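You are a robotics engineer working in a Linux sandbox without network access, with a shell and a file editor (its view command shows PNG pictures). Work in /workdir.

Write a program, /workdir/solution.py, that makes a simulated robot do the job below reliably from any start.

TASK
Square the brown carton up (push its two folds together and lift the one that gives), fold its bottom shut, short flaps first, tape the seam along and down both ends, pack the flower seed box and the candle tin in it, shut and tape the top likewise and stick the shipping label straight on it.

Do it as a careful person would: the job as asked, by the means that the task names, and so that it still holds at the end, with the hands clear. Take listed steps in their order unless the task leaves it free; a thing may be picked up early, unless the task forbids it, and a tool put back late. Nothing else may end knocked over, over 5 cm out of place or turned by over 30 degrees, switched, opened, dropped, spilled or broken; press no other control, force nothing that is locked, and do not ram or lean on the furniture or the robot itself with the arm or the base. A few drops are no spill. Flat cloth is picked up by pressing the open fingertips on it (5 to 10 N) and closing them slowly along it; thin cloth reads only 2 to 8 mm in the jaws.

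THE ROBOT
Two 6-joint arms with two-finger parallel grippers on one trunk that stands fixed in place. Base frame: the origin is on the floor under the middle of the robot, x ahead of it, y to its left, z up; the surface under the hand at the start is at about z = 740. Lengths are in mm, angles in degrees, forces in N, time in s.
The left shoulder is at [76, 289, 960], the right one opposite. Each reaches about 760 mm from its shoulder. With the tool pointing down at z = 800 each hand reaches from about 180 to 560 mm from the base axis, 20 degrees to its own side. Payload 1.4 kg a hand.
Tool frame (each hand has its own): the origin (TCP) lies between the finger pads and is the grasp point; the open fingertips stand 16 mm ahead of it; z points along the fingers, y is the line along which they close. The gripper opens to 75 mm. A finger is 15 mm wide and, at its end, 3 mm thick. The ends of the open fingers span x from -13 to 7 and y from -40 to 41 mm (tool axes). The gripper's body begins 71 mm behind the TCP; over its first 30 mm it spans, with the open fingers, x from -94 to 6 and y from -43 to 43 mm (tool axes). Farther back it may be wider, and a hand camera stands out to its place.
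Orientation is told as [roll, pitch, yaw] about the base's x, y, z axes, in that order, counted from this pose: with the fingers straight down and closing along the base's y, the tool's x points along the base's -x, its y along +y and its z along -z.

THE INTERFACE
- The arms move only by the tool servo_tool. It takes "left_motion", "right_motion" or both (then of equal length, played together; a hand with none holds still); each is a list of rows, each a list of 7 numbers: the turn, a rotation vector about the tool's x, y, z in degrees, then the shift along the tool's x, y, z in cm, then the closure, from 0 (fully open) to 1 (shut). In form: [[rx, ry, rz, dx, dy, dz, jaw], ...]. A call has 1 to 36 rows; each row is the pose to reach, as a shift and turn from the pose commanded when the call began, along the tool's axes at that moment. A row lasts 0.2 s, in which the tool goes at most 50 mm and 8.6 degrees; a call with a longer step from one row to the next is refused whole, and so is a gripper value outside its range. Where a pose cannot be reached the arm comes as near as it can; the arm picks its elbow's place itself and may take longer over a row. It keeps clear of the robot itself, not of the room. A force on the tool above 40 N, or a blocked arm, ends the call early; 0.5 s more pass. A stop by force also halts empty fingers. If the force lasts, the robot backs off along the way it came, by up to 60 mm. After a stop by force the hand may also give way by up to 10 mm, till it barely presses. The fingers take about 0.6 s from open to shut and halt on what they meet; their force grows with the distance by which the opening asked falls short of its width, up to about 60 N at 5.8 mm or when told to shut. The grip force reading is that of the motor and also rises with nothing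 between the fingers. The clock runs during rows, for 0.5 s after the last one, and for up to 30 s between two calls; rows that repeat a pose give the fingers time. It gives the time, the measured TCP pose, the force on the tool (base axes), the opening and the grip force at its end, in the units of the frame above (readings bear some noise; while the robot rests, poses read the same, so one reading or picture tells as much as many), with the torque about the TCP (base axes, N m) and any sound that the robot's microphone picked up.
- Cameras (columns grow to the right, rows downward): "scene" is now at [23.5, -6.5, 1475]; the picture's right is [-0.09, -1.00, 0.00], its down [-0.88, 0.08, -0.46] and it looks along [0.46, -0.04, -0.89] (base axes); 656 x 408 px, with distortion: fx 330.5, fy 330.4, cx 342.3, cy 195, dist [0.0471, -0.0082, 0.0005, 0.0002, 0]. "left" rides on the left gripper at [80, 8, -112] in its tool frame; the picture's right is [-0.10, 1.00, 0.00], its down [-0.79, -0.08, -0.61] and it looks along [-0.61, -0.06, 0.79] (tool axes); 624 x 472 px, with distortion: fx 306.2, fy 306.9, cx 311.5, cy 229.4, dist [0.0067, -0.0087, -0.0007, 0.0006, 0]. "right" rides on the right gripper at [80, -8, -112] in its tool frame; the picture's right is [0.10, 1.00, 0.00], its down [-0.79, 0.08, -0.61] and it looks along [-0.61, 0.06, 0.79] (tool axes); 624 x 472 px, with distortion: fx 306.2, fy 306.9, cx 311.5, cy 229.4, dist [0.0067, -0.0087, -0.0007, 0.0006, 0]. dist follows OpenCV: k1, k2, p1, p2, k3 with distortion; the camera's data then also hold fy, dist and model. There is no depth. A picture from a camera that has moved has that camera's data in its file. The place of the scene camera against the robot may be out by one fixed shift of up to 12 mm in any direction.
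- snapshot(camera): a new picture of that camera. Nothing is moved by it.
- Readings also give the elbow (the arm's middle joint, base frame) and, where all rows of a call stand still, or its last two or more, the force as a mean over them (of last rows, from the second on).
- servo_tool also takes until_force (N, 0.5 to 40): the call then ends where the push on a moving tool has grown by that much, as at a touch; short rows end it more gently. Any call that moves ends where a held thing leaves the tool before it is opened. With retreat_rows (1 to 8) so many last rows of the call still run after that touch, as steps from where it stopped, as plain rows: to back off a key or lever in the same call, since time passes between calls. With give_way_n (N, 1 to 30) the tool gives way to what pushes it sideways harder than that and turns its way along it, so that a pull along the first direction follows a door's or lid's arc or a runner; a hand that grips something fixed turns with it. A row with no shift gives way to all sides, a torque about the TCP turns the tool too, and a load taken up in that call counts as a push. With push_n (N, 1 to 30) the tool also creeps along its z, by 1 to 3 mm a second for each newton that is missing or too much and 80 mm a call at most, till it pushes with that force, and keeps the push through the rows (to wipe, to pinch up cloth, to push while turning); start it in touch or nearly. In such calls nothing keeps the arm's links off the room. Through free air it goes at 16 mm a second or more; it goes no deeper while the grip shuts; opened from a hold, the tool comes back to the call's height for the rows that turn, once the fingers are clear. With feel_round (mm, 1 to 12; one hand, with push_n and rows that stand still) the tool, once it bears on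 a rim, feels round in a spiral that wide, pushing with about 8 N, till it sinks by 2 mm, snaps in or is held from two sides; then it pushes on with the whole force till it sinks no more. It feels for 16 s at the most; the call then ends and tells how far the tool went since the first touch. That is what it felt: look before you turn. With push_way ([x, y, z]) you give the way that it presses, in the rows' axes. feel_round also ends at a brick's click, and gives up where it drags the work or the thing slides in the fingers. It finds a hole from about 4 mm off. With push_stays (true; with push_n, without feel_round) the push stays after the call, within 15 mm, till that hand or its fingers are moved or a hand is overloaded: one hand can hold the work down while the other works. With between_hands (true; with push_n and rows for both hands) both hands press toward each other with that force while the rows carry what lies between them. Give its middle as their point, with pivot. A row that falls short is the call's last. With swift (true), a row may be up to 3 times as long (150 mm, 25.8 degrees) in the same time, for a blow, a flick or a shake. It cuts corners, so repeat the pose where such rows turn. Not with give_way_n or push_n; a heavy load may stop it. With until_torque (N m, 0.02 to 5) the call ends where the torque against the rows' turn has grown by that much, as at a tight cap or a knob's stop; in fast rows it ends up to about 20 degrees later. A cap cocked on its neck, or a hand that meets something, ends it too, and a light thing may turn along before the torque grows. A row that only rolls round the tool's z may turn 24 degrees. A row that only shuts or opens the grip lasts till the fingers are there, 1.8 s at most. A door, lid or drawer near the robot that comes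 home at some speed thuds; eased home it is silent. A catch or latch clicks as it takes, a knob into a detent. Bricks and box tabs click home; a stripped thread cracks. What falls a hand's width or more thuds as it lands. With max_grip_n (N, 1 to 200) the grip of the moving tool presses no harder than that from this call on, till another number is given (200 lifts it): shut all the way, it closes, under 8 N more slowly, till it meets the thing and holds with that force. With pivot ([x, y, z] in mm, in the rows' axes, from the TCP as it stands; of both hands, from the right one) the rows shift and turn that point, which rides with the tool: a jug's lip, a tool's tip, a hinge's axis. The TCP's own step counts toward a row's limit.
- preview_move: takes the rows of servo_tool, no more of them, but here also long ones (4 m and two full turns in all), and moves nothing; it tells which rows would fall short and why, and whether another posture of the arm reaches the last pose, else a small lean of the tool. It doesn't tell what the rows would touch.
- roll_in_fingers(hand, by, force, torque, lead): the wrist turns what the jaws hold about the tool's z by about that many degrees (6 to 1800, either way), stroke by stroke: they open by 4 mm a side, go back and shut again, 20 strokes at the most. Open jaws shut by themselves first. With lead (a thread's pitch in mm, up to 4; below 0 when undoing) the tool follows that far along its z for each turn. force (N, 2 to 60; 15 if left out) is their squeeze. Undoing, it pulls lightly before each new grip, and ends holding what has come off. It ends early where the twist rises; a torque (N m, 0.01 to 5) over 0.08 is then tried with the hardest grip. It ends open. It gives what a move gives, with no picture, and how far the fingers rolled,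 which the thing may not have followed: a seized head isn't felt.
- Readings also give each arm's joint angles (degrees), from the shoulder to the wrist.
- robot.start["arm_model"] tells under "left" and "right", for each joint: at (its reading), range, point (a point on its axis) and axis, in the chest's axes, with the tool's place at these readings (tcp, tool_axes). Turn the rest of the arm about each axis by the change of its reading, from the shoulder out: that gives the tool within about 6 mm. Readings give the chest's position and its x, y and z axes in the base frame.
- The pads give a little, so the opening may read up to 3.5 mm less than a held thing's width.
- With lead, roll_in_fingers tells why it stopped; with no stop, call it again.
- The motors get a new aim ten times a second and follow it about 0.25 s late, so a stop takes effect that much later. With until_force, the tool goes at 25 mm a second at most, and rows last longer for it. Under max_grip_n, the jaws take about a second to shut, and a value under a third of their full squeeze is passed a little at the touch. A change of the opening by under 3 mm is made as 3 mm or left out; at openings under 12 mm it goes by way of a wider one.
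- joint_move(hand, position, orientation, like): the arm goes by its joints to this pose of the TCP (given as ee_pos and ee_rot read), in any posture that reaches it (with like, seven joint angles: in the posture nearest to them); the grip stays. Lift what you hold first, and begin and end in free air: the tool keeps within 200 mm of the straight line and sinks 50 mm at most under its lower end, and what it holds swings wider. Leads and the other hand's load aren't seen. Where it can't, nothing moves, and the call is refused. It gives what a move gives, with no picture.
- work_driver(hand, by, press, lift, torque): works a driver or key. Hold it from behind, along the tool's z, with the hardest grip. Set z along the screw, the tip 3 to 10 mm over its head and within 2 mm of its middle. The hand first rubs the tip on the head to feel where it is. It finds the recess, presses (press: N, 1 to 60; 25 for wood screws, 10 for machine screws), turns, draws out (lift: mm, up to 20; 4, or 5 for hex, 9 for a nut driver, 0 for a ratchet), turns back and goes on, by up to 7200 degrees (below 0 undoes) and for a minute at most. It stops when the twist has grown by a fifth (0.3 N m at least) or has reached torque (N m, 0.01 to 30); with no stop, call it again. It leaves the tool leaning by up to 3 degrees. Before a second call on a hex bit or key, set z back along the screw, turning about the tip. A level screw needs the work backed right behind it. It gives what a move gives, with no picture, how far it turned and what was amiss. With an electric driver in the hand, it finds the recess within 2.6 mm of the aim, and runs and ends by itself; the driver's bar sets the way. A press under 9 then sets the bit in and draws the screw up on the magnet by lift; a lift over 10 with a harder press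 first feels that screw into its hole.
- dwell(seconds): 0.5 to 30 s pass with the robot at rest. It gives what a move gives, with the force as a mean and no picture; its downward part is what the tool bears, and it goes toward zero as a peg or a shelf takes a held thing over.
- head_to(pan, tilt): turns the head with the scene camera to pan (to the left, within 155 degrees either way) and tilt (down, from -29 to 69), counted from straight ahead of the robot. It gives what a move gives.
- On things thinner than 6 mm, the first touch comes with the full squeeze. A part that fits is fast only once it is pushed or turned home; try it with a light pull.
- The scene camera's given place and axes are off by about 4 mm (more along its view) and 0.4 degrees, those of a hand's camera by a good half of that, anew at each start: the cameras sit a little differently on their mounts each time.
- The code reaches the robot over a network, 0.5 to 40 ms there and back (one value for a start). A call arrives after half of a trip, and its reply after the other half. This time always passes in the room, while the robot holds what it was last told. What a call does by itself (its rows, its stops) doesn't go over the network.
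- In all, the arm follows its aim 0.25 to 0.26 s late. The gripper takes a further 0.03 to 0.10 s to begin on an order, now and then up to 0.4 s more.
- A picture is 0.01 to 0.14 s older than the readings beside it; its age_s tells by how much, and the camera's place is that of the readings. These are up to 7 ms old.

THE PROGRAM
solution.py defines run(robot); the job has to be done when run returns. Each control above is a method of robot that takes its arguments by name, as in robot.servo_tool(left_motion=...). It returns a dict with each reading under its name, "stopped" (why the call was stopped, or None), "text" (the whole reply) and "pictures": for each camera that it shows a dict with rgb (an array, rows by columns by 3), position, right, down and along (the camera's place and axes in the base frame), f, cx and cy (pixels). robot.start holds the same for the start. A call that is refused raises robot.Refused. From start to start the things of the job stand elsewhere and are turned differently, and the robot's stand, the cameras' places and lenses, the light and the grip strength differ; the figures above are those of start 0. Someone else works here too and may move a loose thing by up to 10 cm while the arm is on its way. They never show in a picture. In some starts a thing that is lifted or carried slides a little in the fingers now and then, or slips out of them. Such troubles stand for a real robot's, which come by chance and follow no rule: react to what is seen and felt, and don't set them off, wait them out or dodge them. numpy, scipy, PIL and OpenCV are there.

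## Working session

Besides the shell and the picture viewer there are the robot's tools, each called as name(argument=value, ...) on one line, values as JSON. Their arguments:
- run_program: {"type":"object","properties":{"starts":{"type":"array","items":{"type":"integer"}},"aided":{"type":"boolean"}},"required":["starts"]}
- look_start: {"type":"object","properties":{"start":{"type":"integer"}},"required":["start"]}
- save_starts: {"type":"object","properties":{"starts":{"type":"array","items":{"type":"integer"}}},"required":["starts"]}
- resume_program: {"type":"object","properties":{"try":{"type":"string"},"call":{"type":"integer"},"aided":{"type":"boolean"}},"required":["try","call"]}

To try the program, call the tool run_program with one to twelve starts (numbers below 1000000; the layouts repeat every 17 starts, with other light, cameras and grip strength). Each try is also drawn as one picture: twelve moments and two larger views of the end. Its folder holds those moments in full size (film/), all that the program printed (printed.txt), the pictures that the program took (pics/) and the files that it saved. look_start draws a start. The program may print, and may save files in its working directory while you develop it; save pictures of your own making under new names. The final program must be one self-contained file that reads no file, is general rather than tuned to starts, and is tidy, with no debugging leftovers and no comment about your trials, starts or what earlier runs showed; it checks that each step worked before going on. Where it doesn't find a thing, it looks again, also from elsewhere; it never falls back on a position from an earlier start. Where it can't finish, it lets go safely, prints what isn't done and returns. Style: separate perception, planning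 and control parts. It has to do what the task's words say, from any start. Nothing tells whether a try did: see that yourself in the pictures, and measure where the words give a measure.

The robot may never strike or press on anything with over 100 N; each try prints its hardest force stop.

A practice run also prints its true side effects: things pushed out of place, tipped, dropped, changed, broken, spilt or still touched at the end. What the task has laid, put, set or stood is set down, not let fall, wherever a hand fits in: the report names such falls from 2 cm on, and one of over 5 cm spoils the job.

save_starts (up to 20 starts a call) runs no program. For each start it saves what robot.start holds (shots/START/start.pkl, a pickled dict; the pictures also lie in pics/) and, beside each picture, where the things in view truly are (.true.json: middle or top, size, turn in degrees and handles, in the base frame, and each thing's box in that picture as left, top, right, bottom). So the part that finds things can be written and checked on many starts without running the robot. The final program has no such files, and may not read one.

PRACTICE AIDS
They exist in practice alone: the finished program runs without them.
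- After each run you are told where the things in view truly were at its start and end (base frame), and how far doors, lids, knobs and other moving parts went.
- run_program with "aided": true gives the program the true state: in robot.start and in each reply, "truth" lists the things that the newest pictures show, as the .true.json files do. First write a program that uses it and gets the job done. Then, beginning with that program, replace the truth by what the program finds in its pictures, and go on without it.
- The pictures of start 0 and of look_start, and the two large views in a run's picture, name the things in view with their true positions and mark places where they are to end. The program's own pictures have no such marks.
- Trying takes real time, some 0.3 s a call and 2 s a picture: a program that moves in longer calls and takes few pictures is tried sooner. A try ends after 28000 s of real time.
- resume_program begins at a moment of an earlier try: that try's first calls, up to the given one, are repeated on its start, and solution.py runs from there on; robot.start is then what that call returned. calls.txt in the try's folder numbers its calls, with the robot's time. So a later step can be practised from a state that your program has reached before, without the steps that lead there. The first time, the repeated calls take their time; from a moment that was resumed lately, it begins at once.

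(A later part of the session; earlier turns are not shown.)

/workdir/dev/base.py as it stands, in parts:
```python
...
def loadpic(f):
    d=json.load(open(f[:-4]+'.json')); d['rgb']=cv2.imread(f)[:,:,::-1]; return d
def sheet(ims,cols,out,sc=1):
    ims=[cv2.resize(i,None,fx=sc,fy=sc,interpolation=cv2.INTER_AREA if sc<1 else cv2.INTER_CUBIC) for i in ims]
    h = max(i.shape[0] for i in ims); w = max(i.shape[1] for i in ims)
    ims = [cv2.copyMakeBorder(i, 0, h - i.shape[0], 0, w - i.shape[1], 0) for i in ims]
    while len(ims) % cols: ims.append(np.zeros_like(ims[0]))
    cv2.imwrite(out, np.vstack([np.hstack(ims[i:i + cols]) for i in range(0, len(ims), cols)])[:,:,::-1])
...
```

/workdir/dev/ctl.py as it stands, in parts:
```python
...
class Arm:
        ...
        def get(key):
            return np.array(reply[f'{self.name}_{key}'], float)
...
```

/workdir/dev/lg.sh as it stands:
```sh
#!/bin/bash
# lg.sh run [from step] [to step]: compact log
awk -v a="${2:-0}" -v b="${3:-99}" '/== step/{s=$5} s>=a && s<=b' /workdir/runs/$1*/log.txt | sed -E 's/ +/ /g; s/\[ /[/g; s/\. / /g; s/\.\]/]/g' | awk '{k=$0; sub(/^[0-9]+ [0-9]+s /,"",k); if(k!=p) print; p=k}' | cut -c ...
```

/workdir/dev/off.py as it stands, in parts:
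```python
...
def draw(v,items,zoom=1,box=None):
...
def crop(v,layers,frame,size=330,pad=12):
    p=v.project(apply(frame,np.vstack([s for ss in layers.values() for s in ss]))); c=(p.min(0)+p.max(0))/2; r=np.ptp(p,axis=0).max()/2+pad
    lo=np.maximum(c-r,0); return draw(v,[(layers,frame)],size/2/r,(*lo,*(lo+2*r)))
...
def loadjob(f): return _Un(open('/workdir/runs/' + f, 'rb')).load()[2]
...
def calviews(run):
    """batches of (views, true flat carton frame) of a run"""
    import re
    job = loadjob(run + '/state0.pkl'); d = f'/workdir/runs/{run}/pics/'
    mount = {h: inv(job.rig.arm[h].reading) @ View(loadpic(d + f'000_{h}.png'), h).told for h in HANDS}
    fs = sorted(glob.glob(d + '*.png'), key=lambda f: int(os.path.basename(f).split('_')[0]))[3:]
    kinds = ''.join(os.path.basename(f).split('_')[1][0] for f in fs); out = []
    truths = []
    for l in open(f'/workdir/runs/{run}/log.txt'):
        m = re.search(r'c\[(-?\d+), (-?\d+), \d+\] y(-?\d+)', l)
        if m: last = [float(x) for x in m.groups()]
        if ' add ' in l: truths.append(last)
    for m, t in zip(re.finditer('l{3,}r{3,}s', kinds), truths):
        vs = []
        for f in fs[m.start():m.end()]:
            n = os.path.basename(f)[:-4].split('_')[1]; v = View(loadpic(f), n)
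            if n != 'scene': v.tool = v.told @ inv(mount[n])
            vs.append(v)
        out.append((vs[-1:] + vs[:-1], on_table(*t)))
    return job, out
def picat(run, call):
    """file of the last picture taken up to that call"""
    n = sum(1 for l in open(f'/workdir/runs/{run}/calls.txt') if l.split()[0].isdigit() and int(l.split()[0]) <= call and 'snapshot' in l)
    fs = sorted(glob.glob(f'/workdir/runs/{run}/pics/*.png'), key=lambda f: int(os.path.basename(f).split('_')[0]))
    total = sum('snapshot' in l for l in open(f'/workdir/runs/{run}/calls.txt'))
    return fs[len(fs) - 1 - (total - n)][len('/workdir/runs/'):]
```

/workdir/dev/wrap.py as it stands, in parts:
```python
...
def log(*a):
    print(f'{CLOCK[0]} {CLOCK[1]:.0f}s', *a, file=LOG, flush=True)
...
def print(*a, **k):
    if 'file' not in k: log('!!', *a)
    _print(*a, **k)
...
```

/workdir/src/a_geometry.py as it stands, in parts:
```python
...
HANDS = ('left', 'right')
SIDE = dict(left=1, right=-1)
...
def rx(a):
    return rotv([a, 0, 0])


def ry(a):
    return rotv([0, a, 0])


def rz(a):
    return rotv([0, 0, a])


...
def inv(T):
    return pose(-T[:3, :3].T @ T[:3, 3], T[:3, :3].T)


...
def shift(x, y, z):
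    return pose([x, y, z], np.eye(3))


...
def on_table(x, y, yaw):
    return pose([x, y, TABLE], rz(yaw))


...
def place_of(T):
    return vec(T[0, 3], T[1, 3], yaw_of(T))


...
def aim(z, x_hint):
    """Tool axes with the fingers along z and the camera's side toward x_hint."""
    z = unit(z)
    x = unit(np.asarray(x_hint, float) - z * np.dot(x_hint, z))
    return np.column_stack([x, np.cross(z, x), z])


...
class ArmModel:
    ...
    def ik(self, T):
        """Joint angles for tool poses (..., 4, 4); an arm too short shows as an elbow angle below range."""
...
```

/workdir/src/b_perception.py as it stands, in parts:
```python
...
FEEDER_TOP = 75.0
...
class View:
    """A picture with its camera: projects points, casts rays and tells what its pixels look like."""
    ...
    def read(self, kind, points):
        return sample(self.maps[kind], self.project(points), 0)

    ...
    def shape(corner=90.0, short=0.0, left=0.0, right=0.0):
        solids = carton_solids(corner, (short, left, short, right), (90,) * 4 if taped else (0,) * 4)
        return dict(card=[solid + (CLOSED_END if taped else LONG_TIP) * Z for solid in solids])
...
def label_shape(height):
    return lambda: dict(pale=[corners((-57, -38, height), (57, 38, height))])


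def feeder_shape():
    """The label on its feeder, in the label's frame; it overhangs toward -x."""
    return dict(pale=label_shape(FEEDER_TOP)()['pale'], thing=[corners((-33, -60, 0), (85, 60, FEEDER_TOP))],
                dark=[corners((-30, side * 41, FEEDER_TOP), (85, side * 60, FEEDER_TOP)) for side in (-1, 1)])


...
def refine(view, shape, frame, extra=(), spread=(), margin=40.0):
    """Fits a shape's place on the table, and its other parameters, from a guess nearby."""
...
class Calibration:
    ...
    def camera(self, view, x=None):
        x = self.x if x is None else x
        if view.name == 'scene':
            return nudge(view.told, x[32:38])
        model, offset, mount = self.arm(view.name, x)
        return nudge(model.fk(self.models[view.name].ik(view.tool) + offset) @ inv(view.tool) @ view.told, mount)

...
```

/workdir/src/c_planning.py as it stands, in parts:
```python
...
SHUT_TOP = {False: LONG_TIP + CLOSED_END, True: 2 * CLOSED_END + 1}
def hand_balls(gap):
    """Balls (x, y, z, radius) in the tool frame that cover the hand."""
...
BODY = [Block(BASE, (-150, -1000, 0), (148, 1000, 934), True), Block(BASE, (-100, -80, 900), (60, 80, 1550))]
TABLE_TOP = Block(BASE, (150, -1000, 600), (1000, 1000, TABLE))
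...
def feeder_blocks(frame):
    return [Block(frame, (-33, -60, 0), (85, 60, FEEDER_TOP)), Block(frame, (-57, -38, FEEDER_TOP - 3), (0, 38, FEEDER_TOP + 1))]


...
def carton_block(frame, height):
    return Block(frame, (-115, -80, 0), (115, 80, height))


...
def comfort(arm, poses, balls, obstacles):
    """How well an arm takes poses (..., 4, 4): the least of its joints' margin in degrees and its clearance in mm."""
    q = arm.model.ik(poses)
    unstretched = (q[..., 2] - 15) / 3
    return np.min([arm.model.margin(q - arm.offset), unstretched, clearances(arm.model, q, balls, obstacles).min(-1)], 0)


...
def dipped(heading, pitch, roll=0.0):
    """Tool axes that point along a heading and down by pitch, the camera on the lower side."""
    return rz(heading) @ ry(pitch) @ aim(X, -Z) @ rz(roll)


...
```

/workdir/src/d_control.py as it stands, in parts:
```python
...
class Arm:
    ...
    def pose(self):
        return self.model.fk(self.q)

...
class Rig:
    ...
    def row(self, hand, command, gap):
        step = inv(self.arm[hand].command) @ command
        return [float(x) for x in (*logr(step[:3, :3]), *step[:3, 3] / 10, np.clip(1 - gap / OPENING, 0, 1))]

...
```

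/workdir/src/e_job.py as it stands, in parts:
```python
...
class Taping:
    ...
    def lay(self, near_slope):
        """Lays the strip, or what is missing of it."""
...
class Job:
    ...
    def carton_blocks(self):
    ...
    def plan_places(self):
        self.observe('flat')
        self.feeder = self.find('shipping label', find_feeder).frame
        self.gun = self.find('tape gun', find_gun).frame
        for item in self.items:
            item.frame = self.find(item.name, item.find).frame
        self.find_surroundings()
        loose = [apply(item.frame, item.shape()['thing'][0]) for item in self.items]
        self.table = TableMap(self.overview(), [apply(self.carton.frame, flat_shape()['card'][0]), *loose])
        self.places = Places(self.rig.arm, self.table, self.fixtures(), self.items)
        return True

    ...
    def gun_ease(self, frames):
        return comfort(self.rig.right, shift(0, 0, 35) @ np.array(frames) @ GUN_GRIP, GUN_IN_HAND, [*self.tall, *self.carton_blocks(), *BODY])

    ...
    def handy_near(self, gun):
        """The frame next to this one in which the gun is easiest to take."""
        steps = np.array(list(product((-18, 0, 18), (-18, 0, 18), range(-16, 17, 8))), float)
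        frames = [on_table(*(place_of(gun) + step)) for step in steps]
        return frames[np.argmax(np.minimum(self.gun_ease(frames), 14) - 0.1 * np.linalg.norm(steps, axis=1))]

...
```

```bash
cd /workdir && cat > tmp/r2.py <<'E'
exec(open('dev/off.py').read())
job=loadjob('074_start19/state10.pkl'); rig=job.rig
gun=on_table(556,-643,29); home=job.handy_near(gun); print(place_of(home), job.gun_ease(gun), job.gun_ease(home))
arm=rig.right
for x in (-52,-95,-130):
  for pitch in (40,55,70,85):
    for roll in (0,-12,-24):
        g=pose((x,-16.5,24),rx(roll)@dipped(0,pitch))
        P=np.array([shift(0,0,80)@gun@g,gun@g,home@g])
        q=arm.model.ik(P)-arm.offset
        print(x,pitch,roll,comfort(arm,P,hand_balls(55),[*job.tall,*job.carton_blocks(),*BODY]),q[0].round(),q[1].round())
L=pickle.load(open('tmp/lay.pkl','rb')); print(type(L), len(L))
for k in range(17):
    t=L[k]; t={x['name']:x for x in t} if isinstance(t,list) else t
    g=t.get('green tape gun')
    if g: 
        G=on_table(*g['centre'][:2],g['yaw']); print(k,place_of(G),job.gun_ease(G).round(1), place_of(job.handy_near(G)), job.gun_ease(job.handy_near(G)).round(1))
E
python3 tmp/r2.py
```

```text
[ 556. -625.   13.] -3.224937319705456 14.32368785572236
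-52 40 0 [-2.2 -0.9 20.2] [-51.  82.   7.  73.  41. -77.] [-51.  89.  11.  63.  41. -77.]
-52 40 -12 [13.1 14.7 24.8] [-50.  60.  53.  38.  43. -77.] [-50.  67.  58.  26.  43. -77.]
-52 40 -24 [20.3 21.1 28.4] [-50.  50.  75.  15.  45. -78.] [-50.  60.  77.   3.  45. -78.]
-52 55 0 [-4.5 -2.7 15. ] [-47.  84.   0.  81.  56. -76.] [-47.  90.   6.  70.  56. -76.]
-52 55 -12 [10.4 13.1 21.3] [-46.  62.  45.  47.  59. -76.] [-46.  67.  53.  33.  59. -76.]
-52 55 -24 [19.3 20.6 25.9] [-45.  49.  72.  21.  63. -76.] [-45.  58.  76.   9.  63. -76.]
-52 70 0 [-10.3  -5.4   5.1] [-43.  87.  -8.  89.  71. -73.] [-43.  92.  -2.  78.  71. -73.]
-52 70 -12 [ 3.9  9.1 15.8] [-42.  70.  26.  61.  75. -73.] [-42.  72.  41.  44.  75. -73.]
-52 70 -24 [16.7 18.5 21.6] [-40.  52.  64.  30.  79. -73.] [-40.  59.  69.  17.  79. -73.]
-52 85 0 [-20.6 -14.7  -5.5] [-39.  93. -19.  99.  85. -70.] [-39.  98. -13.  88.  85. -70.]
-52 85 -12 [-3.3 -1.5  4.8] [-37.  81.   4.  77.  90. -69.] [-37.  87.   9.  65.  90. -69.]
-52 85 -24 [12.  14.3 14.9] [-36.  60.  50.  42.  95. -70.] [-36.  66.  57.  29.  95. -70.]
-95 40 0 [-2.3 -1.  22.2] [-55.  82.   7.  79.  40. -84.] [-55.  89.  11.  68.  40. -84.]
-95 40 -12 [13.2 14.8 26.8] [-55.  60.  53.  43.  42. -84.] [-55.  67.  58.  31.  42. -84.]
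-95 40 -24 [20.5 21.4 30.4] [-55.  50.  75.  19.  43. -84.] [-55.  59.  78.   7.  43. -84.]
-95 55 0 [-3.7 -1.9 18.2] [-51.  82.   3.  83.  55. -81.] [-51.  88.   8.  72.  55. -81.]
-95 55 -12 [11.9 14.4 24. ] [-51.  59.  49.  48.  58. -81.] [-51.  65.  57.  34.  58. -81.]
-95 55 -24 [20.3 21.7 28.5] [-50.  48.  75.  22.  60. -81.] [-50.  56.  79.  10.  60. -81.]
-95 70 0 [-5.8 -3.8 12.3] [-47.  85.  -4.  89.  71. -78.] [-47.  90.   2.  77.  71. -78.]
-95 70 -12 [ 8.6 12.1 19.8] [-46.  63.  40.  55.  74. -77.] [-46.  67.  50.  41.  74. -77.]
-95 70 -24 [18.7 20.4 25.1] [-45.  49.  70.  28.  77. -78.] [-45.  57.  75.  15.  77. -78.]
-95 85 0 [-13.5  -7.6  -1.5] [-43.  89. -11.  96.  85. -74.] [-43.  94.  -6.  85.  85. -74.]
-95 85 -12 [-1.   6.6 13.3] [-41.  78.  11.  73.  89. -73.] [-41.  75.  34.  53.  89. -73.]
-95 85 -24 [15.5 17.4 19.9] [-40.  54.  60.  36.  94. -74.] [-40.  61.  66.  24.  94. -74.]
-130 40 0 [-2.7 -1.4 23.4] [-59.  83.   6.  84.  40. -90.] [-59.  90.  10.  73.  40. -90.]
-130 40 -12 [12.5 14.3 28. ] [-59.  60.  51.  49.  40. -89.] [-59.  67.  57.  36.  40. -89.]
-130 40 -24 [20.2 21.2 31.7] [-59.  50.  74.  24.  41. -90.] [-59.  59.  77.  12.  41. -90.]
-130 55 0 [-3.5 -1.7 20.2] [-55.  82.   3.  85.  55. -85.] [-55.  88.   9.  74.  55. -85.]
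-130 55 -12 [12.4 14.8 25.8] [-54.  58.  51.  49.  57. -85.] [-54.  64.  58.  36.  57. -85.]
-130 55 -24 [20.7 22.1 30.2] [-54.  47.  76.  24.  58. -85.] [-54.  55.  80.  11.  58. -85.]
-130 70 0 [-4.9 -2.9 15.6] [-50.  83.  -1.  89.  70. -81.] [-50.  89.   5.  77.  70. -81.]
-130 70 -12 [10.5 13.5 22.4] [-50.  60.  45.  54.  73. -81.] [-50.  65.  54.  40.  73. -81.]
-130 70 -24 [19.8 21.5 27.4] [-49.  47.  73.  27.  75. -81.] [-49.  55.  78.  14.  75. -81.]
-130 85 0 [-8.8 -4.9  7.9] [-46.  87.  -7.  94.  85. -78.] [-46.  92.  -1.  83.  85. -78.]
-130 85 -12 [ 5.8 10.1 17.3] [-45.  67.  31.  63.  88. -77.] [-45.  70.  44.  48.  88. -77.]
-130 85 -24 [17.4 19.2 23. ] [-44.  51.  66.  33.  92. -77.] [-44.  58.  71.  21.  92. -77.]
<class 'dict'> 17
```

```bash
cd /workdir && sed -n 1,330p src/b_perception.py
```

```text
# ====================================================================================== perception

LONG, SHORT, WALL, CARD = 223.0, 153.0, 101.0, 3.5
SHORT_HINGE, LONG_HINGE, SHORT_TIP, LONG_TIP = 47.0, 50.5, 124.0, 127.0
CLOSED_END = LONG_HINGE + CARD / 2
ROLLER = vec(141, -51, 28)
FEEDER_TOP = 75.0


def sample(image, px, outside=np.nan):
    """Bilinear values of a float image at pixel positions (..., 2)."""
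    flat = np.asarray(px, np.float32).reshape(-1, 2)
    grid = np.vstack([flat, np.zeros((-len(flat) % 1024, 2), np.float32)]).reshape(-1, 1024, 2)
    out = cv2.remap(image, grid[..., 0], grid[..., 1], cv2.INTER_LINEAR,
                    borderMode=cv2.BORDER_CONSTANT, borderValue=outside)
    return out.ravel()[:len(flat)].reshape(np.shape(px)[:-1])


class View:
    """A picture with its camera: projects points, casts rays and tells what its pixels look like."""

    def __init__(self, picture, name, tool=None):
        self.name, self.tool = name, tool
        self.rgb = np.ascontiguousarray(picture['rgb'], np.uint8)
        self.K = np.array([[picture['f'], 0, picture['cx']], [0, picture.get('fy', picture['f']), picture['cy']], [0, 0, 1.0]])
        self.dist = np.array(picture.get('dist', np.zeros(5)), float)
        U, _, Vt = np.linalg.svd(np.column_stack([picture['right'], picture['down'], picture['along']]))
        self.T = self.told = pose(picture['position'], U @ Vt)
        self.smooth = cv2.GaussianBlur(self.rgb.astype(np.float32), (0, 0), 0.7)
        r, g, _ = np.moveaxis(self.smooth, -1, 0)
        self.warm = (r - g) / (r + g + 10)
        self.hidden = np.zeros(self.warm.shape, np.uint8)

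    @cached_property
    def tones(self):
        """Redness, blueness and brightness on a log scale, counted from those of the green table."""
        r, g, b = np.moveaxis(np.log(self.smooth + 4), -1, 0)
        tones = np.stack([r - g, b - g, g])
        table = (np.abs(tones[0] + 0.25) < 0.1) & (np.abs(tones[1] + 0.12) < 0.08) & (g > 3.8)
        usual = np.median(tones[:, table], axis=1) if table.sum() > 3000 else vec(-0.24, -0.12, 4.7)
        return (tones - usual[:, None, None]).astype(np.float32)

    @cached_property
    def maps(self):
        """For each kind of surface, from -1 where a pixel is not of it to 1 where it is; 0 where the robot hides it."""
        red, blue, light = self.tones
        brown = 0.35 * red - 0.94 * blue
        tint = np.hypot(red, blue)
        neutral = 1.6 - np.hypot(red - 0.24, blue - 0.09) / 0.14
        paper = cv2.morphologyEx(light, cv2.MORPH_CLOSE, np.ones((5, 5) if self.name == 'scene' else (9, 9), np.uint8))
        shaded = np.where((light < -1.0) & (red > 0.2), 0.55, 0)
        shares = dict(card=np.maximum(np.minimum(red / 0.45, brown / 0.3), shaded), thing=tint / 0.23, table=1 - tint / 0.23,
                      green=np.minimum(-red / 0.12, -blue / 0.14), yellow=(-blue - 0.2) / 0.8,
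                      pale=np.minimum(paper / 0.55, neutral + 0.5), dark=np.minimum(-light / 0.55, neutral + 0.3))
        return {name: np.float32(np.clip(5 * share - 2.5, -1, 1) * (self.hidden == 0)) for name, share in shares.items()}

    def hide(self, solids):
        for solid in solids:
            ahead = solid[(solid - self.T[:3, 3]) @ self.T[:3, 2] > 20]
            if len(ahead) > 2:
                cv2.fillConvexPoly(self.hidden, cv2.convexHull(self.project(ahead).round().astype(np.int32)), 1)

    def project(self, points, T=None):
        T = self.T if T is None else T
        c = (np.asarray(points, float) - T[:3, 3]) @ T[:3, :3]
        z = np.maximum(c[..., 2], 1.0)
        x, y = c[..., 0] / z, c[..., 1] / z
        r2 = np.minimum(x * x + y * y, 4.0)
        k1, k2, p1, p2, k3 = self.dist
        g = 1 + r2 * (k1 + r2 * (k2 + r2 * k3))
        xd = x * g + 2 * p1 * x * y + p2 * (r2 + 2 * x * x)
        yd = y * g + p1 * (r2 + 2 * y * y) + 2 * p2 * x * y
        return np.stack([self.K[0, 0] * xd + self.K[0, 2], self.K[1, 1] * yd + self.K[1, 2]], -1)

    def on_level(self, px, height):
        """Where the rays of these pixels are at that height over the table."""
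        flat = cv2.undistortPoints(np.asarray(px, float).reshape(-1, 1, 2), self.K, self.dist).reshape(-1, 2)
        rays = np.c_[flat, np.ones(len(flat))] @ self.T[:3, :3].T
        return self.T[:3, 3] + rays * ((TABLE + height - self.T[2, 3]) / np.minimum(rays[:, 2], -1e-3))[:, None]

    def read(self, kind, points):
        return sample(self.maps[kind], self.project(points), 0)

    def blobs(self, kind, height, least):
        """Middles of the patches of one kind that are at least that wide, taken to lie at that height."""
        mask = cv2.morphologyEx((self.maps[kind] > 0).astype(np.uint8), cv2.MORPH_CLOSE, np.ones((5, 5), np.uint8))
        _, _, stats, centres = cv2.connectedComponentsWithStats(mask)
        places = self.on_level(centres, height)
        widths = np.sqrt(stats[:, cv2.CC_STAT_AREA]) * ((places - self.T[:3, 3]) @ self.T[:3, 2]) / self.K[0, 0]
        near = (np.abs(places[:, 0] - 500) < 350) & (np.abs(places[:, 1]) < 850)
        return places[1:][((widths > least) & near)[1:]]

    def normals(self, points, along, outward, T):
        """Pixel positions of edge points and the unit normals of their edges in the picture."""
        p = self.project(points, T)
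        t = self.project(points + along, T) - p
        n = np.c_[t[:, 1], -t[:, 0]] / (np.linalg.norm(t, axis=1)[:, None] + 1e-9)
        return p, n * np.sign(((self.project(points + outward, T) - p) * n).sum(1))[:, None]

    def card_edges(self, p, n, reach):
        """Where brown card meets the green table along each normal; and which were found."""
        s = np.arange(-reach - 2.5, reach + 2.6, 0.5)
        warm = np.nan_to_num(sample(self.warm, p[:, None] + n[:, None] * s[:, None]))
        fall = (warm[:, 4:-6] - warm[:, 6:-4]) * ((warm[:, :-10] > 0.04) & (warm[:, 10:] < -0.05))
        weight = np.maximum(fall, 0) * (np.abs(np.arange(fall.shape[1]) - fall.argmax(1)[:, None]) <= 3)
        off = (weight * s[5:-5]).sum(1) / np.maximum(weight.sum(1), 1e-9)
        return p + n * off[:, None], fall.max(1) > 0.02


# Shapes: each gives, for the kinds of surface that it shows, convex solids in a frame on the table.

def carton_solids(corner=90.0, upper=(0, 0, 0, 0), lower=(0, 0, 0, 0)):
    """Walls and flaps about the carton's middle, x along its long side; flaps from the +x wall on, to the left."""
    s, c = sincos(corner)
    along, across = LONG / 2 * X, SHORT / 2 * vec(c, s, 0)
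    posts = [along - across, along + across, across - along, -along - across]
    solids = []
    for i in range(4):
        a, b = posts[i], posts[(i + 1) % 4]
        way = unit(b - a)
        out = vec(way[1], -way[0], 0)
        hinge, tip = (LONG_HINGE, LONG_TIP) if i % 2 else (SHORT_HINGE, SHORT_TIP)
        solids.append(np.array([p + z * Z + t * out for p in (a, b) for z in (-hinge, hinge) for t in (-CARD / 2, CARD / 2)]))
        for sign, angle in ((1, upper[i]), (-1, lower[i])):
            sine, cosine = sincos(angle)
            reach, face = sign * cosine * Z - sine * out, sign * sine * Z + cosine * out
            solids.append(np.array([p + sign * hinge * Z + r * reach + t * face for p in (a + 3 * way, b - 3 * way)
                                    for r in (0, tip - hinge) for t in (-CARD / 2, CARD / 2)]))
    return solids


def flat_shape():
    return dict(card=[corners((-110, -126, 0), (260, 126, 10))])


def lying_shape(corner=90.0):
    """The open tube on a long wall; the frame lies under that wall's middle, x along the tube."""
    s, c = sincos(corner)
    middle = pose((0, -SHORT / 2 * c, (SHORT * s + CARD) / 2), np.column_stack([-Y, Z, -X]))
    return dict(card=[apply(middle, solid) for solid in carton_solids(corner)])


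def standing_shape(taped):
    """The carton with its tube upright, on open flaps or on its taped bottom; x along the seam."""
    def shape(corner=90.0, short=0.0, left=0.0, right=0.0):
        solids = carton_solids(corner, (short, left, short, right), (90,) * 4 if taped else (0,) * 4)
        return dict(card=[solid + (CLOSED_END if taped else LONG_TIP) * Z for solid in solids])
    return shape


def tumbled_shape():
    """The carton on an end wall, its open top toward -x; the frame lies under that wall's middle."""
    middle = pose((0, 0, (LONG + CARD) / 2), np.column_stack([Z, Y, -X]))
    return dict(card=[apply(middle, solid) for solid in carton_solids(90, (0,) * 4, (90,) * 4)])


def box_shape():
    return dict(thing=[corners((-42.5, -21, 0), (42.5, 21, 40))], green=[corners((-42.5, -21, 39), (42.5, 21, 40))])


def tin_shape():
    return dict(thing=[cylinder(0, 0, 27.5, 0, 42)], yellow=[cylinder(0, 0, 25, 41, 42)])


def gun_shape():
    """The tape gun on its side, x from the handle to the roller."""
    handle, roll = corners((-153, -27, 16), (-25, -6, 42)), cylinder(39, 8, 54.5, 5, 53)
    return dict(thing=[handle, roll, cylinder(*ROLLER[:2], 12, 2, 54)], card=[roll],
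                green=[handle, cylinder(39, 8, 33, 53, 54)])


def label_shape(height):
    return lambda: dict(pale=[corners((-57, -38, height), (57, 38, height))])


def feeder_shape():
    """The label on its feeder, in the label's frame; it overhangs toward -x."""
    return dict(pale=label_shape(FEEDER_TOP)()['pale'], thing=[corners((-33, -60, 0), (85, 60, FEEDER_TOP))],
                dark=[corners((-30, side * 41, FEEDER_TOP), (85, side * 60, FEEDER_TOP)) for side in (-1, 1)])


class Match:
    """Scores a shape against a part of a picture."""

    def __init__(self, view, shape, frame, margin):
        self.view = view
        layers = shape()
        points = apply(frame, np.vstack([solid for solids in layers.values() for solid in solids]))
        px = view.project(np.vstack([points + margin * d for d in (X, -X, Y, -Y)]))
        size = vec(*view.warm.shape[::-1])
        self.low = np.clip(px.min(0), 0, size - 8)
        span = np.clip(px.max(0), self.low + 7, size - 1) - self.low
        self.zoom = min(4.0, 420 / span.max())
        warp = np.c_[self.zoom * np.eye(2), -self.zoom * self.low]
        size = tuple(int(n) for n in span * self.zoom)
        self.maps = {kind: cv2.warpAffine(view.maps[kind], warp, size) for kind in layers}

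    def masks(self, layers, frame):
        for kind, solids in layers.items():
            mask = np.zeros(self.maps[kind].shape, np.uint8)
            px = (self.view.project(apply(frame, np.vstack(solids))) - self.low) * self.zoom * 16
            for outline in np.split(px.clip(-1e6, 1e6).astype(np.int32), np.cumsum([len(s) for s in solids[:-1]])):
                cv2.fillConvexPoly(mask, cv2.convexHull(outline), 1, shift=4)
            yield self.maps[kind], mask

    def score(self, layers, frame):
        return sum(cv2.mean(image, mask)[0] * cv2.countNonZero(mask) for image, mask in self.masks(layers, frame))

    def share_seen(self, layers, frame):
        image, mask = next(self.masks(layers, frame))
        return np.count_nonzero(image[mask > 0]) / max(cv2.countNonZero(mask), 1)

    def quality(self, layers, frame):
        """Near 1 where the shape's first layer is filled and the picture shows no more of that kind round it."""
        inside, rims = [], []
        for image, mask in self.masks(layers, frame):
            rim = cv2.dilate(mask, np.ones((15, 15), np.uint8)) - cv2.dilate(mask, np.ones((5, 5), np.uint8))
            seen = (image != 0).astype(np.uint8)
            enough = cv2.countNonZero(mask & seen) > 0.3 * max(cv2.countNonZero(mask), 50)
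            inside.append(cv2.mean(image, mask & seen)[0] if enough else -1)
            rims.append(cv2.mean(image, rim & seen)[0])
        return 0.5 * inside[0] + 0.2 * np.mean(inside) - 0.3 * rims[0]


class Seen:
    """A shape as it was found: its frame, its other parameters, how well it fits and how many pixels it explains."""

    def __init__(self, frame, extra, quality, pixels=0.0):
        self.frame, self.extra, self.quality, self.pixels = frame, extra, quality, pixels


def refine(view, shape, frame, extra=(), spread=(), margin=40.0):
    """Fits a shape's place on the table, and its other parameters, from a guess nearby."""
    start, scale = np.r_[0.0, 0.0, 0.0, extra], np.r_[8.0, 8.0, 5.0, spread]
    match = Match(view, lambda: shape(*extra), frame, margin)
    fixed = shape(*extra)
    weight = 0.001 * max(match.score(fixed, frame), 1.0)

    def state(y):
        x = start + y * scale
        return shape(*x[3:]) if len(extra) else fixed, frame @ pose((x[0], x[1], 0), rz(x[2]))

    y = np.zeros(len(start))
    for width in (1.5, -0.5):
        y = minimize(lambda y: weight * (y[3:] @ y[3:]) - match.score(*state(y)), y, method='Nelder-Mead',
                     options=dict(initial_simplex=y + np.vstack([0 * y, width * np.eye(len(y))]),
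                                  xatol=0.03, fatol=np.inf, maxfev=60 * len(y))).x
    return Seen(state(y)[1], (start + y * scale)[3:], match.quality(*state(y)), match.score(*state(y)) / match.zoom ** 2)


def probes(solids):
    """Points spread through convex solids."""
    points = []
    for solid in solids:
        outer = solid[::len(solid) // 8]
        between = (outer + np.roll(outer, 3, 0)) / 2
        points += [solid.mean(0) + share * (p - solid.mean(0)) for p, share in ((outer, 0.85), (outer, 0.45), (between, 0.8))]
    return np.vstack(points)


def promise(view, layers, frames):
    """A quick score of a shape in each of many frames."""
    return sum(view.read(kind, probes(solids) @ frames[:, :3, :3].transpose(0, 2, 1) + frames[:, None, :3, 3]).mean(1)
               for kind, solids in layers.items())


def search(view, shape, frames):
    """The best fit of a shape, starting from the most promising of these frames."""
    layers, frames = shape(), np.array(frames).reshape(-1, 4, 4)
    if not len(frames):
        return Seen(None, (), -1.0)
    tries = []
    for i in np.argsort(-promise(view, layers, frames))[:400]:
        if len(tries) < 3 and all(apart(frames[i], frame, 60) > 35 for frame in tries):
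            tries.append(frames[i])
    best = max((refine(view, shape, frame) for frame in tries), key=lambda seen: seen.quality)
    return refine(view, shape, best.frame)


def around(places, reach, step, yaws):
    """Frames on the table in a grid round each place."""
    k = np.arange(-reach, reach + 1, step)
    turns = [on_table(0, 0, yaw) for yaw in yaws]
    return [shift(p[0] + x, p[1] + y, 0) @ turn for p in places for x in k for y in k for turn in turns]


def find_carton(view, shape, near, yaws, extra, spread):
    """The opened carton near a frame; its outlines at different yaws are alike, so several are fitted."""
    layers = shape(*extra)
    match = Match(view, lambda: layers, near, 200)
    tries = []
    for yaw in yaws:
        frames = np.array(around([near[:3, 3]], 156, 12, [yaw]))
        tries.append(max(frames[np.argsort(-promise(view, layers, frames))[:15]], key=lambda frame: match.score(layers, frame)))
    tries = sorted(tries, key=lambda frame: -match.score(layers, frame))[:3]
    fits = [refine(view, shape, refine(view, lambda: layers, frame).frame, extra, spread) for frame in tries]
    best = max(fits, key=lambda seen: seen.pixels)
    return refine(view, shape, best.frame, best.extra, spread)


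def find_box(view):
    return search(view, box_shape, around(view.blobs('green', 40, 30), 8, 8, range(0, 180, 15)))


def find_tin(view):
    return search(view, tin_shape, around(view.blobs('yellow', 36, 22), 8, 8, [0]))


def find_gun(view):
    cores = around(view.blobs('green', 54, 35), 6, 6, range(-90, 91, 6))
    return search(view, gun_shape, [frame @ shift(-39, -8, 0) for frame in cores])


def find_feeder(view):
    return search(view, feeder_shape, around(view.blobs('dark', 60, 40), 60, 10, range(-60, 61, 12)))


def find_roller(view, empty, gun):
    """How far the upright gun's roller is from where that frame puts it, or None; empty is the same view without it."""
    view.hidden |= (cv2.dilate(empty.maps['card'], np.ones((3, 3))) > 0) & (np.abs(view.tones - empty.tones).max(0) < 0.22)
    roller = apply(gun, ROLLER)
    sight = pose(roller, aim(roller - view.T[:3, 3], gun[:3, 2]))
    tape = [np.vstack([cylinder(*ROLLER[:2], 12, 5, 53), cylinder(115, -15, 1, 5, 53)]), gun_shape()['card'][0]]
    layers = dict(card=[apply(inv(sight) @ gun, solid) for solid in tape])
    match = Match(view, lambda: layers, sight, 50)
    frames = [sight @ shift(x, y, 0) for x in range(-40, 41, 5) for y in range(-25, 26, 5)]
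    seen = refine(view, lambda: layers, max(frames, key=lambda frame: match.score(layers, frame)))
    return seen.frame[:3, 3] - roller if seen.quality > 0.3 else None
```

```bash
cd /workdir && dev/lg.sh 074_start24 16 17 | cut -c1-150 | head -24; for r in runs/07[124]*; do awk '/== step 16/{f=1} f && /(approach|find shipping|grip )/' $r/log.txt | sed -E 's/ +/ /g; s/shipping label//' | head -3 | cut -d' ' -f3- | tr '\n' '|'; echo " $r"; done | grep approach
```

```text
1129 1226s == step 16 stick the label on
1129 1226s find carton [411.7 -112.3 13.3] [92 87 88 87] q0.95
1129 1226s find shipping label [620 58.8 8.1] [] q0.94 true [621 59 -82]
1140 1242s refit q0.74 d17
1140 1242s approach right shipping label [634.5 67.4 7.9]
1152 1251s grip right 6.5
1154 1255s STOP stopped in row 17 (right hand): the held thing left the tool; the commanded pose is now the measured one
1155 1256s !! trouble: stopped in row 17 (right hand): the held thing left the tool
1162 1266s pic BT=90 RT=90 w=88 c[434, -186, 792] y-166 t90
1162 1266s find carton [411.4 -112.2 13.3] [92 88 79 86] q0.96
1162 1266s find shipping label [577.1 45.1 14.6] [] q0.92 true [579 46 -75]
1172 1280s refit q0.82 d10
1172 1280s approach right shipping label [583.7 52.6 14.7]
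1182 1288s grip right 0.5
1187 1300s pic BT=90 FT=90 LT=90 RT=90 w=88 c[434, -186, 792] y-166 t90
1187 1300s find carton [412.1 -112.4 13.4] [92 87 80 87] q0.96
1196 1311s pic BT=90 FT=90 LT=90 RT=90 w=88 c[434, -186, 792] y-166 t90
1273 1375s pic BT=90 RT=90 w=88 c[436, -185, 792] y-166 t90
1273 1375s find carton [413.2 -111.3 13.3] [92 92 80 85] q0.68
1273 1375s !! end [1273, 1375.0]
find  [665.6 41.5 -25.4] [] q0.84 true [ 673. 47. -116.]|approach left  [667.7 49. -27.7]|grip left 0.4| runs/071_start18
find  [526. 150.3 -24.3] [] q0.87 true [ 522. 143. -114.]|approach left  [525.8 140.3 -24.4]|grip left 0.3| runs/072_start17
find  [564.7 88.5 -33. ] [] q0.92 true [ 567. 91. -122.]|approach left  [563.5 90.7 -32.2]|grip left 2.2| runs/072_start21
find  [432.7 129. 36.5] [] q0.92 true [433. 127. -54.]|approach left  [436.3 127.3 35.6]|grip left 0.3| runs/072_start23
find  [651.4 -62.2 31.8] [] q0.90 true [657. -62. -60.]|approach right  [662.8 -63.6 30.5]|find  [649.2 -64.4 32. ] [] q0.85 true [657. -62. -60.]| runs/074_start22
find  [620. 58.8 8.1] [] q0.94 true [621. 59. -82.]|approach right  [634.5 67.4 7.9]|grip right 6.5| runs/074_start24
find  [568.9 126.6 9.6] [] q0.93 true [572. 125. -81.]|approach left  [570.3 124.6 8.8]|grip left 0.3| runs/074_start25
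```

```bash
cd /workdir && cat >> dev/off.py <<'E'
def handview(job, run, call):
    f = picat(run, call); n = os.path.basename(f)[:-4].split('_')[1]; v = View(loadpic('/workdir/runs/' + f), n)
    if n != 'scene':
        j0 = loadjob(run + '/state0.pkl')
        v.tool = v.told @ inv(inv(j0.rig.arm[n].reading) @ View(loadpic(f'/workdir/runs/{run}/pics/000_{n}.png'), n).told)
    v.T = job.rig.calibration.camera(v); return v
E
cat > tmp/r3.py <<'E'
exec(open('dev/off.py').read())
ims=[]
for run,call,true in (('074_start24',1140,(621,59,8)),('074_start24',1172,(579,46,15))):
    job=loadjob(run+'/state16.pkl')
    v=handview(job,run,call); T=on_table(*true); print(v.name, v.T[:3,3], job.rig.arm[v.name].told.ik(v.tool))
    s=refine(v,feeder_shape,T,margin=60); print(place_of(s.frame),s.quality)
    ims+= [draw(v,[(feeder_shape(),T)]),draw(v,[(feeder_shape(),s.frame)])]
sheet(ims,2,'tmp/o.png',1)
E
python3 tmp/r3.py
```

```text
right [468.8 -39.8 974.6] [ 48.6  47.9  72.   19.5 118.2 -57.9]
[634.1  67.5   7.6] 0.7243952409956379
right [435.7 -71.2 970.4] [ 49.6  35.5  95.    7.6 114.7 -62.5]
[583.3  52.9  14.7] 0.8223484044370741
```

View /workdir/tmp/o.png

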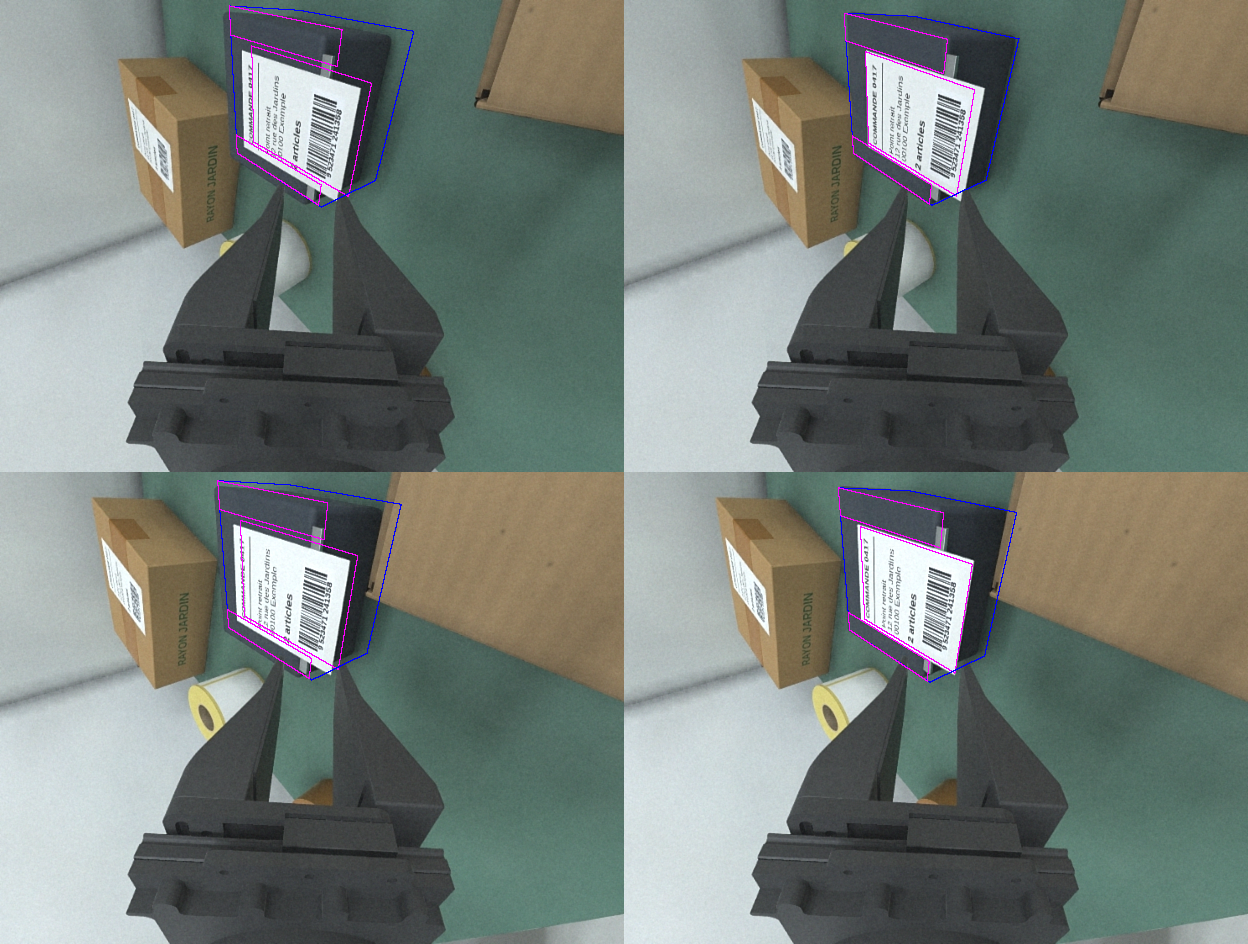

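```bash
cd /workdir && cat > tmp/r3.py <<'E'
exec(open('dev/off.py').read())
import re
ims=[]
def lifted(shape): return lambda up=0.0: {k:[s+up*Z for s in v] for k,v in shape().items()}
for run in ('072_start17','072_start21','072_start23','074_start22','074_start24','074_start25'):
    job=loadjob(run+'/state16.pkl'); txt=open(f'runs/{run}/log.txt').read(); txt=txt[txt.index('== step 16'):]
    for l in txt.splitlines():
        if 'find shipping' in l: true=[float(x) for x in l.split('true')[1].strip(' []').split()]; true[2]+=90
        if 'approach' in l:
            v=handview(job,run,int(l.split()[0])); T=on_table(*true)
            s=refine(v,feeder_shape,T,margin=60)
            out=[np.r_[place_of(inv(T)@s.frame),0]]
            for sh in (feeder_shape,label_shape(FEEDER_TOP)):
                s2=refine(v,lifted(sh),s.frame,(0,),(8,)); s2=refine(v,lifted(sh),s2.frame,s2.extra,(8,)); out.append(np.r_[place_of(inv(T)@s2.frame),s2.extra])
            print(run,v.name,*out)
            ims.append(crop(v,lifted(sh)(*s2.extra),s2.frame,300,30))
sheet(ims,4,'tmp/o.png',1)
E
python3 tmp/r3.py
```

```text
072_start17 left [ 3.5 -0.4 -1.4  0. ] [ 9.7 -3.8 -0.3 -9. ] [ 0.6 -2.6 -0.2 -5.1]
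072_start21 left [-2.4 -2.  -0.4  0. ] [  8.   -4.9   0.3 -11.3] [ 0.7 -3.6  0.1 -5.4]
072_start23 left [ 2.1 -1.8 -0.3  0. ] [ 9.  -3.5  0.4 -5.3] [-1.1 -2.2 -0.5  1.2]
074_start22 right [ 4.  -4.2  0.6  0. ] [ 7.5 -4.9  0.4 -2.2] [-0.8 -3.5  0.3  2.8]
074_start22 right [ 1.5 -6.6  0.1  0. ] [ 7.9 -8.   0.2 -3.6] [-0.8 -6.5  0.1  1.4]
074_start22 right [ 2.5 -4.7  0.2  0. ] [ 8.6 -5.8  0.4 -3.6] [-0.4 -4.4  0.3  1.7]
074_start22 right [ 3.7 -3.8  0.3  0. ] [ 7.7 -4.7  0.5 -2.4] [-0.6 -3.5  0.2  2.3]
074_start22 right [ 3.6 -6.1  0.2  0. ] [ 8.9 -7.1  0.3 -3. ] [-0.5 -5.6  0.1  2.1]
074_start24 right [14.2  6.6 -0.4  0. ] [10.7  5.7  0.   2.4] [0.3 2.3 0.1 9.7]
074_start24 right [ 5.9  5.5 -0.3  0. ] [ 3.5  4.6 -0.2  2.4] [-0.6  2.   0.1  7.8]
074_start25 left [-1.3 -0.3 -0.1  0. ] [ 7.9 -2.8  0.7 -8.7] [-0.3 -1.2  0.3 -2. ]
```

View /workdir/tmp/o.png

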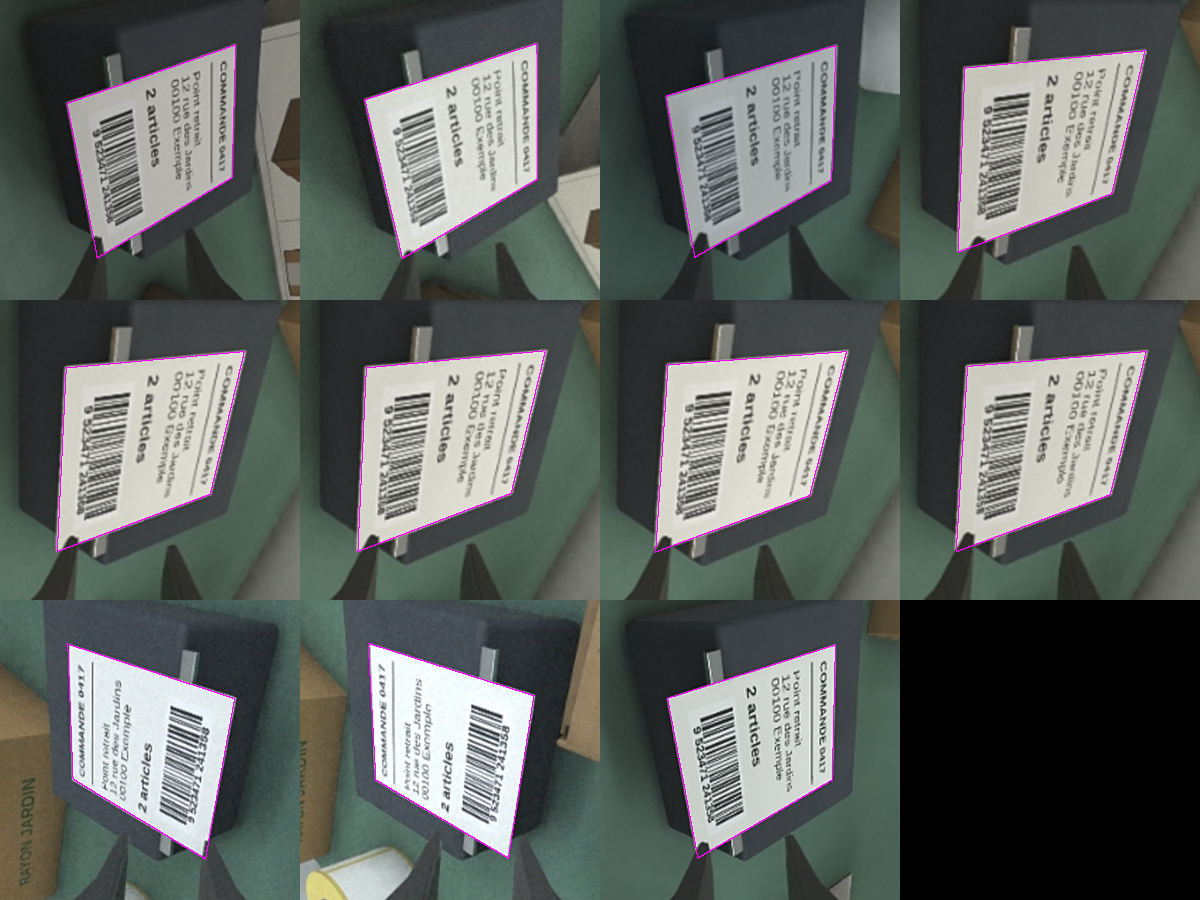

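```bash
cd /workdir; cat > tmp/r4.py <<'E'
exec(open('dev/off.py').read())
job=loadjob('074_start22/state16.pkl'); rig=job.rig
L=pickle.load(open('tmp/lay.pkl','rb'))
print(type(L[0]), list(L[0])[:20] if isinstance(L[0],dict) else L[0][0])
def lp(frame,x,z,pitch,style): return frame @ pose((x, 0, z), ry(pitch) @ rz(style[1]) @ aim(X, style[0] * Y))
for k in range(17):
    t=L[k]; t={x['name']:x for x in t} if isinstance(t,list) else t
    l=t['shipping label']; F=on_table(*l['centre'][:2],l['yaw']+90)
    C=on_table(425,-125,8)
    obs=[TABLE_TOP,carton_block(C,110),*BODY,feeder_blocks(F)[0]]
    edge=F@shift(-57,0,FEEDER_TOP); out=[]
    for hand in HANDS:
        over=C@shift(-49,25*SIDE[hand],SHUT_TOP[True]); row=[]
        for swing in (-45,-25,0,25,45):
            es=[]
            for cam in (1,-1):
                poses=[lp(fr,x,z,p,(cam,swing)) for fr,x,z,p in ((edge,-33,75,45),(edge,-24,6,30),(edge,0,5,27),(edge,-50,130,30),(over,0,80,30),(over,-35,17,30))]
                es.append(min(comfort(rig.arm[hand],np.array(poses[:4]),hand_balls(26),obs[:-1]).min(),comfort(rig.arm[hand],np.array(poses[4:]),hand_balls(26),BODY).min()))
            row.append(round(max(es)))
        out.append(row)
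    print(k,place_of(F),*out)
E
python3 tmp/r4.py
```

```text
<class 'list'> {'name': 'brown carton', 'centre': [381.0, -168.0, 742.0], 'size': [220.0, 101.0, 4.0], 'yaw': -89.0, 'tilt': 0, 'foot_top_z': [740.0, 743.0], 'box': [53, 117, 216, 199]}
0 [522. 143. -24.] [1, 15, 11, -44, -75] [-118, -81, -45, 0, 2]
1 [673.  47. -26.] [9, 16, 11, -44, -75] [-113, -62, -39, -2, -24]
2 [617.  58. -24.] [13, 16, 11, -44, -75] [-104, -58, -23, 0, -21]
3 [577. -19.   1.] [-4, -9, -40, -46, -75] [-44, -2, 0, -22, -43]
4 [567.  91. -32.] [1, 10, 11, -44, -75] [-121, -85, -52, 0, 2]
5 [657. -62.  30.] [-35, -34, -44, -81, -127] [-35, -34, -30, -17, 1]
6 [433. 127.  36.] [16, 16, 0, -46, -75] [10, 23, 5, -12, -23]
7 [621.  59.   8.] [33, 16, -19, -44, -75] [-40, -4, 0, -22, -17]
8 [572. 125.   9.] [22, 16, 11, -44, -75] [-60, -13, 12, 3, -16]
9 [595.  63. -23.] [15, 16, 11, -44, -75] [-101, -57, -17, 0, -20]
10 [525. 116.  14.] [15, 16, 11, -44, -75] [-37, 1, 12, -8, -26]
11 [528. 145. -22.] [1, 16, 11, -44, -75] [-115, -77, -40, 0, 2]
12 [593.  71.   4.] [29, 16, 6, -44, -75] [-53, -7, 5, -22, -41]
13 [536.  24. -14.] [29, 16, 11, -44, -75] [-70, -37, 12, -20, -42]
14 [657.  19.  -5.] [28, 13, -26, -44, -75] [-59, -25, 0, -22, -14]
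15 [537. 191. -10.] [15, 16, 11, -44, -75] [-108, -59, -31, 0, 2]
16 [542.  20.  32.] [-16, -27, -43, -57, -91] [-1, 3, -26, -39, -46]
```

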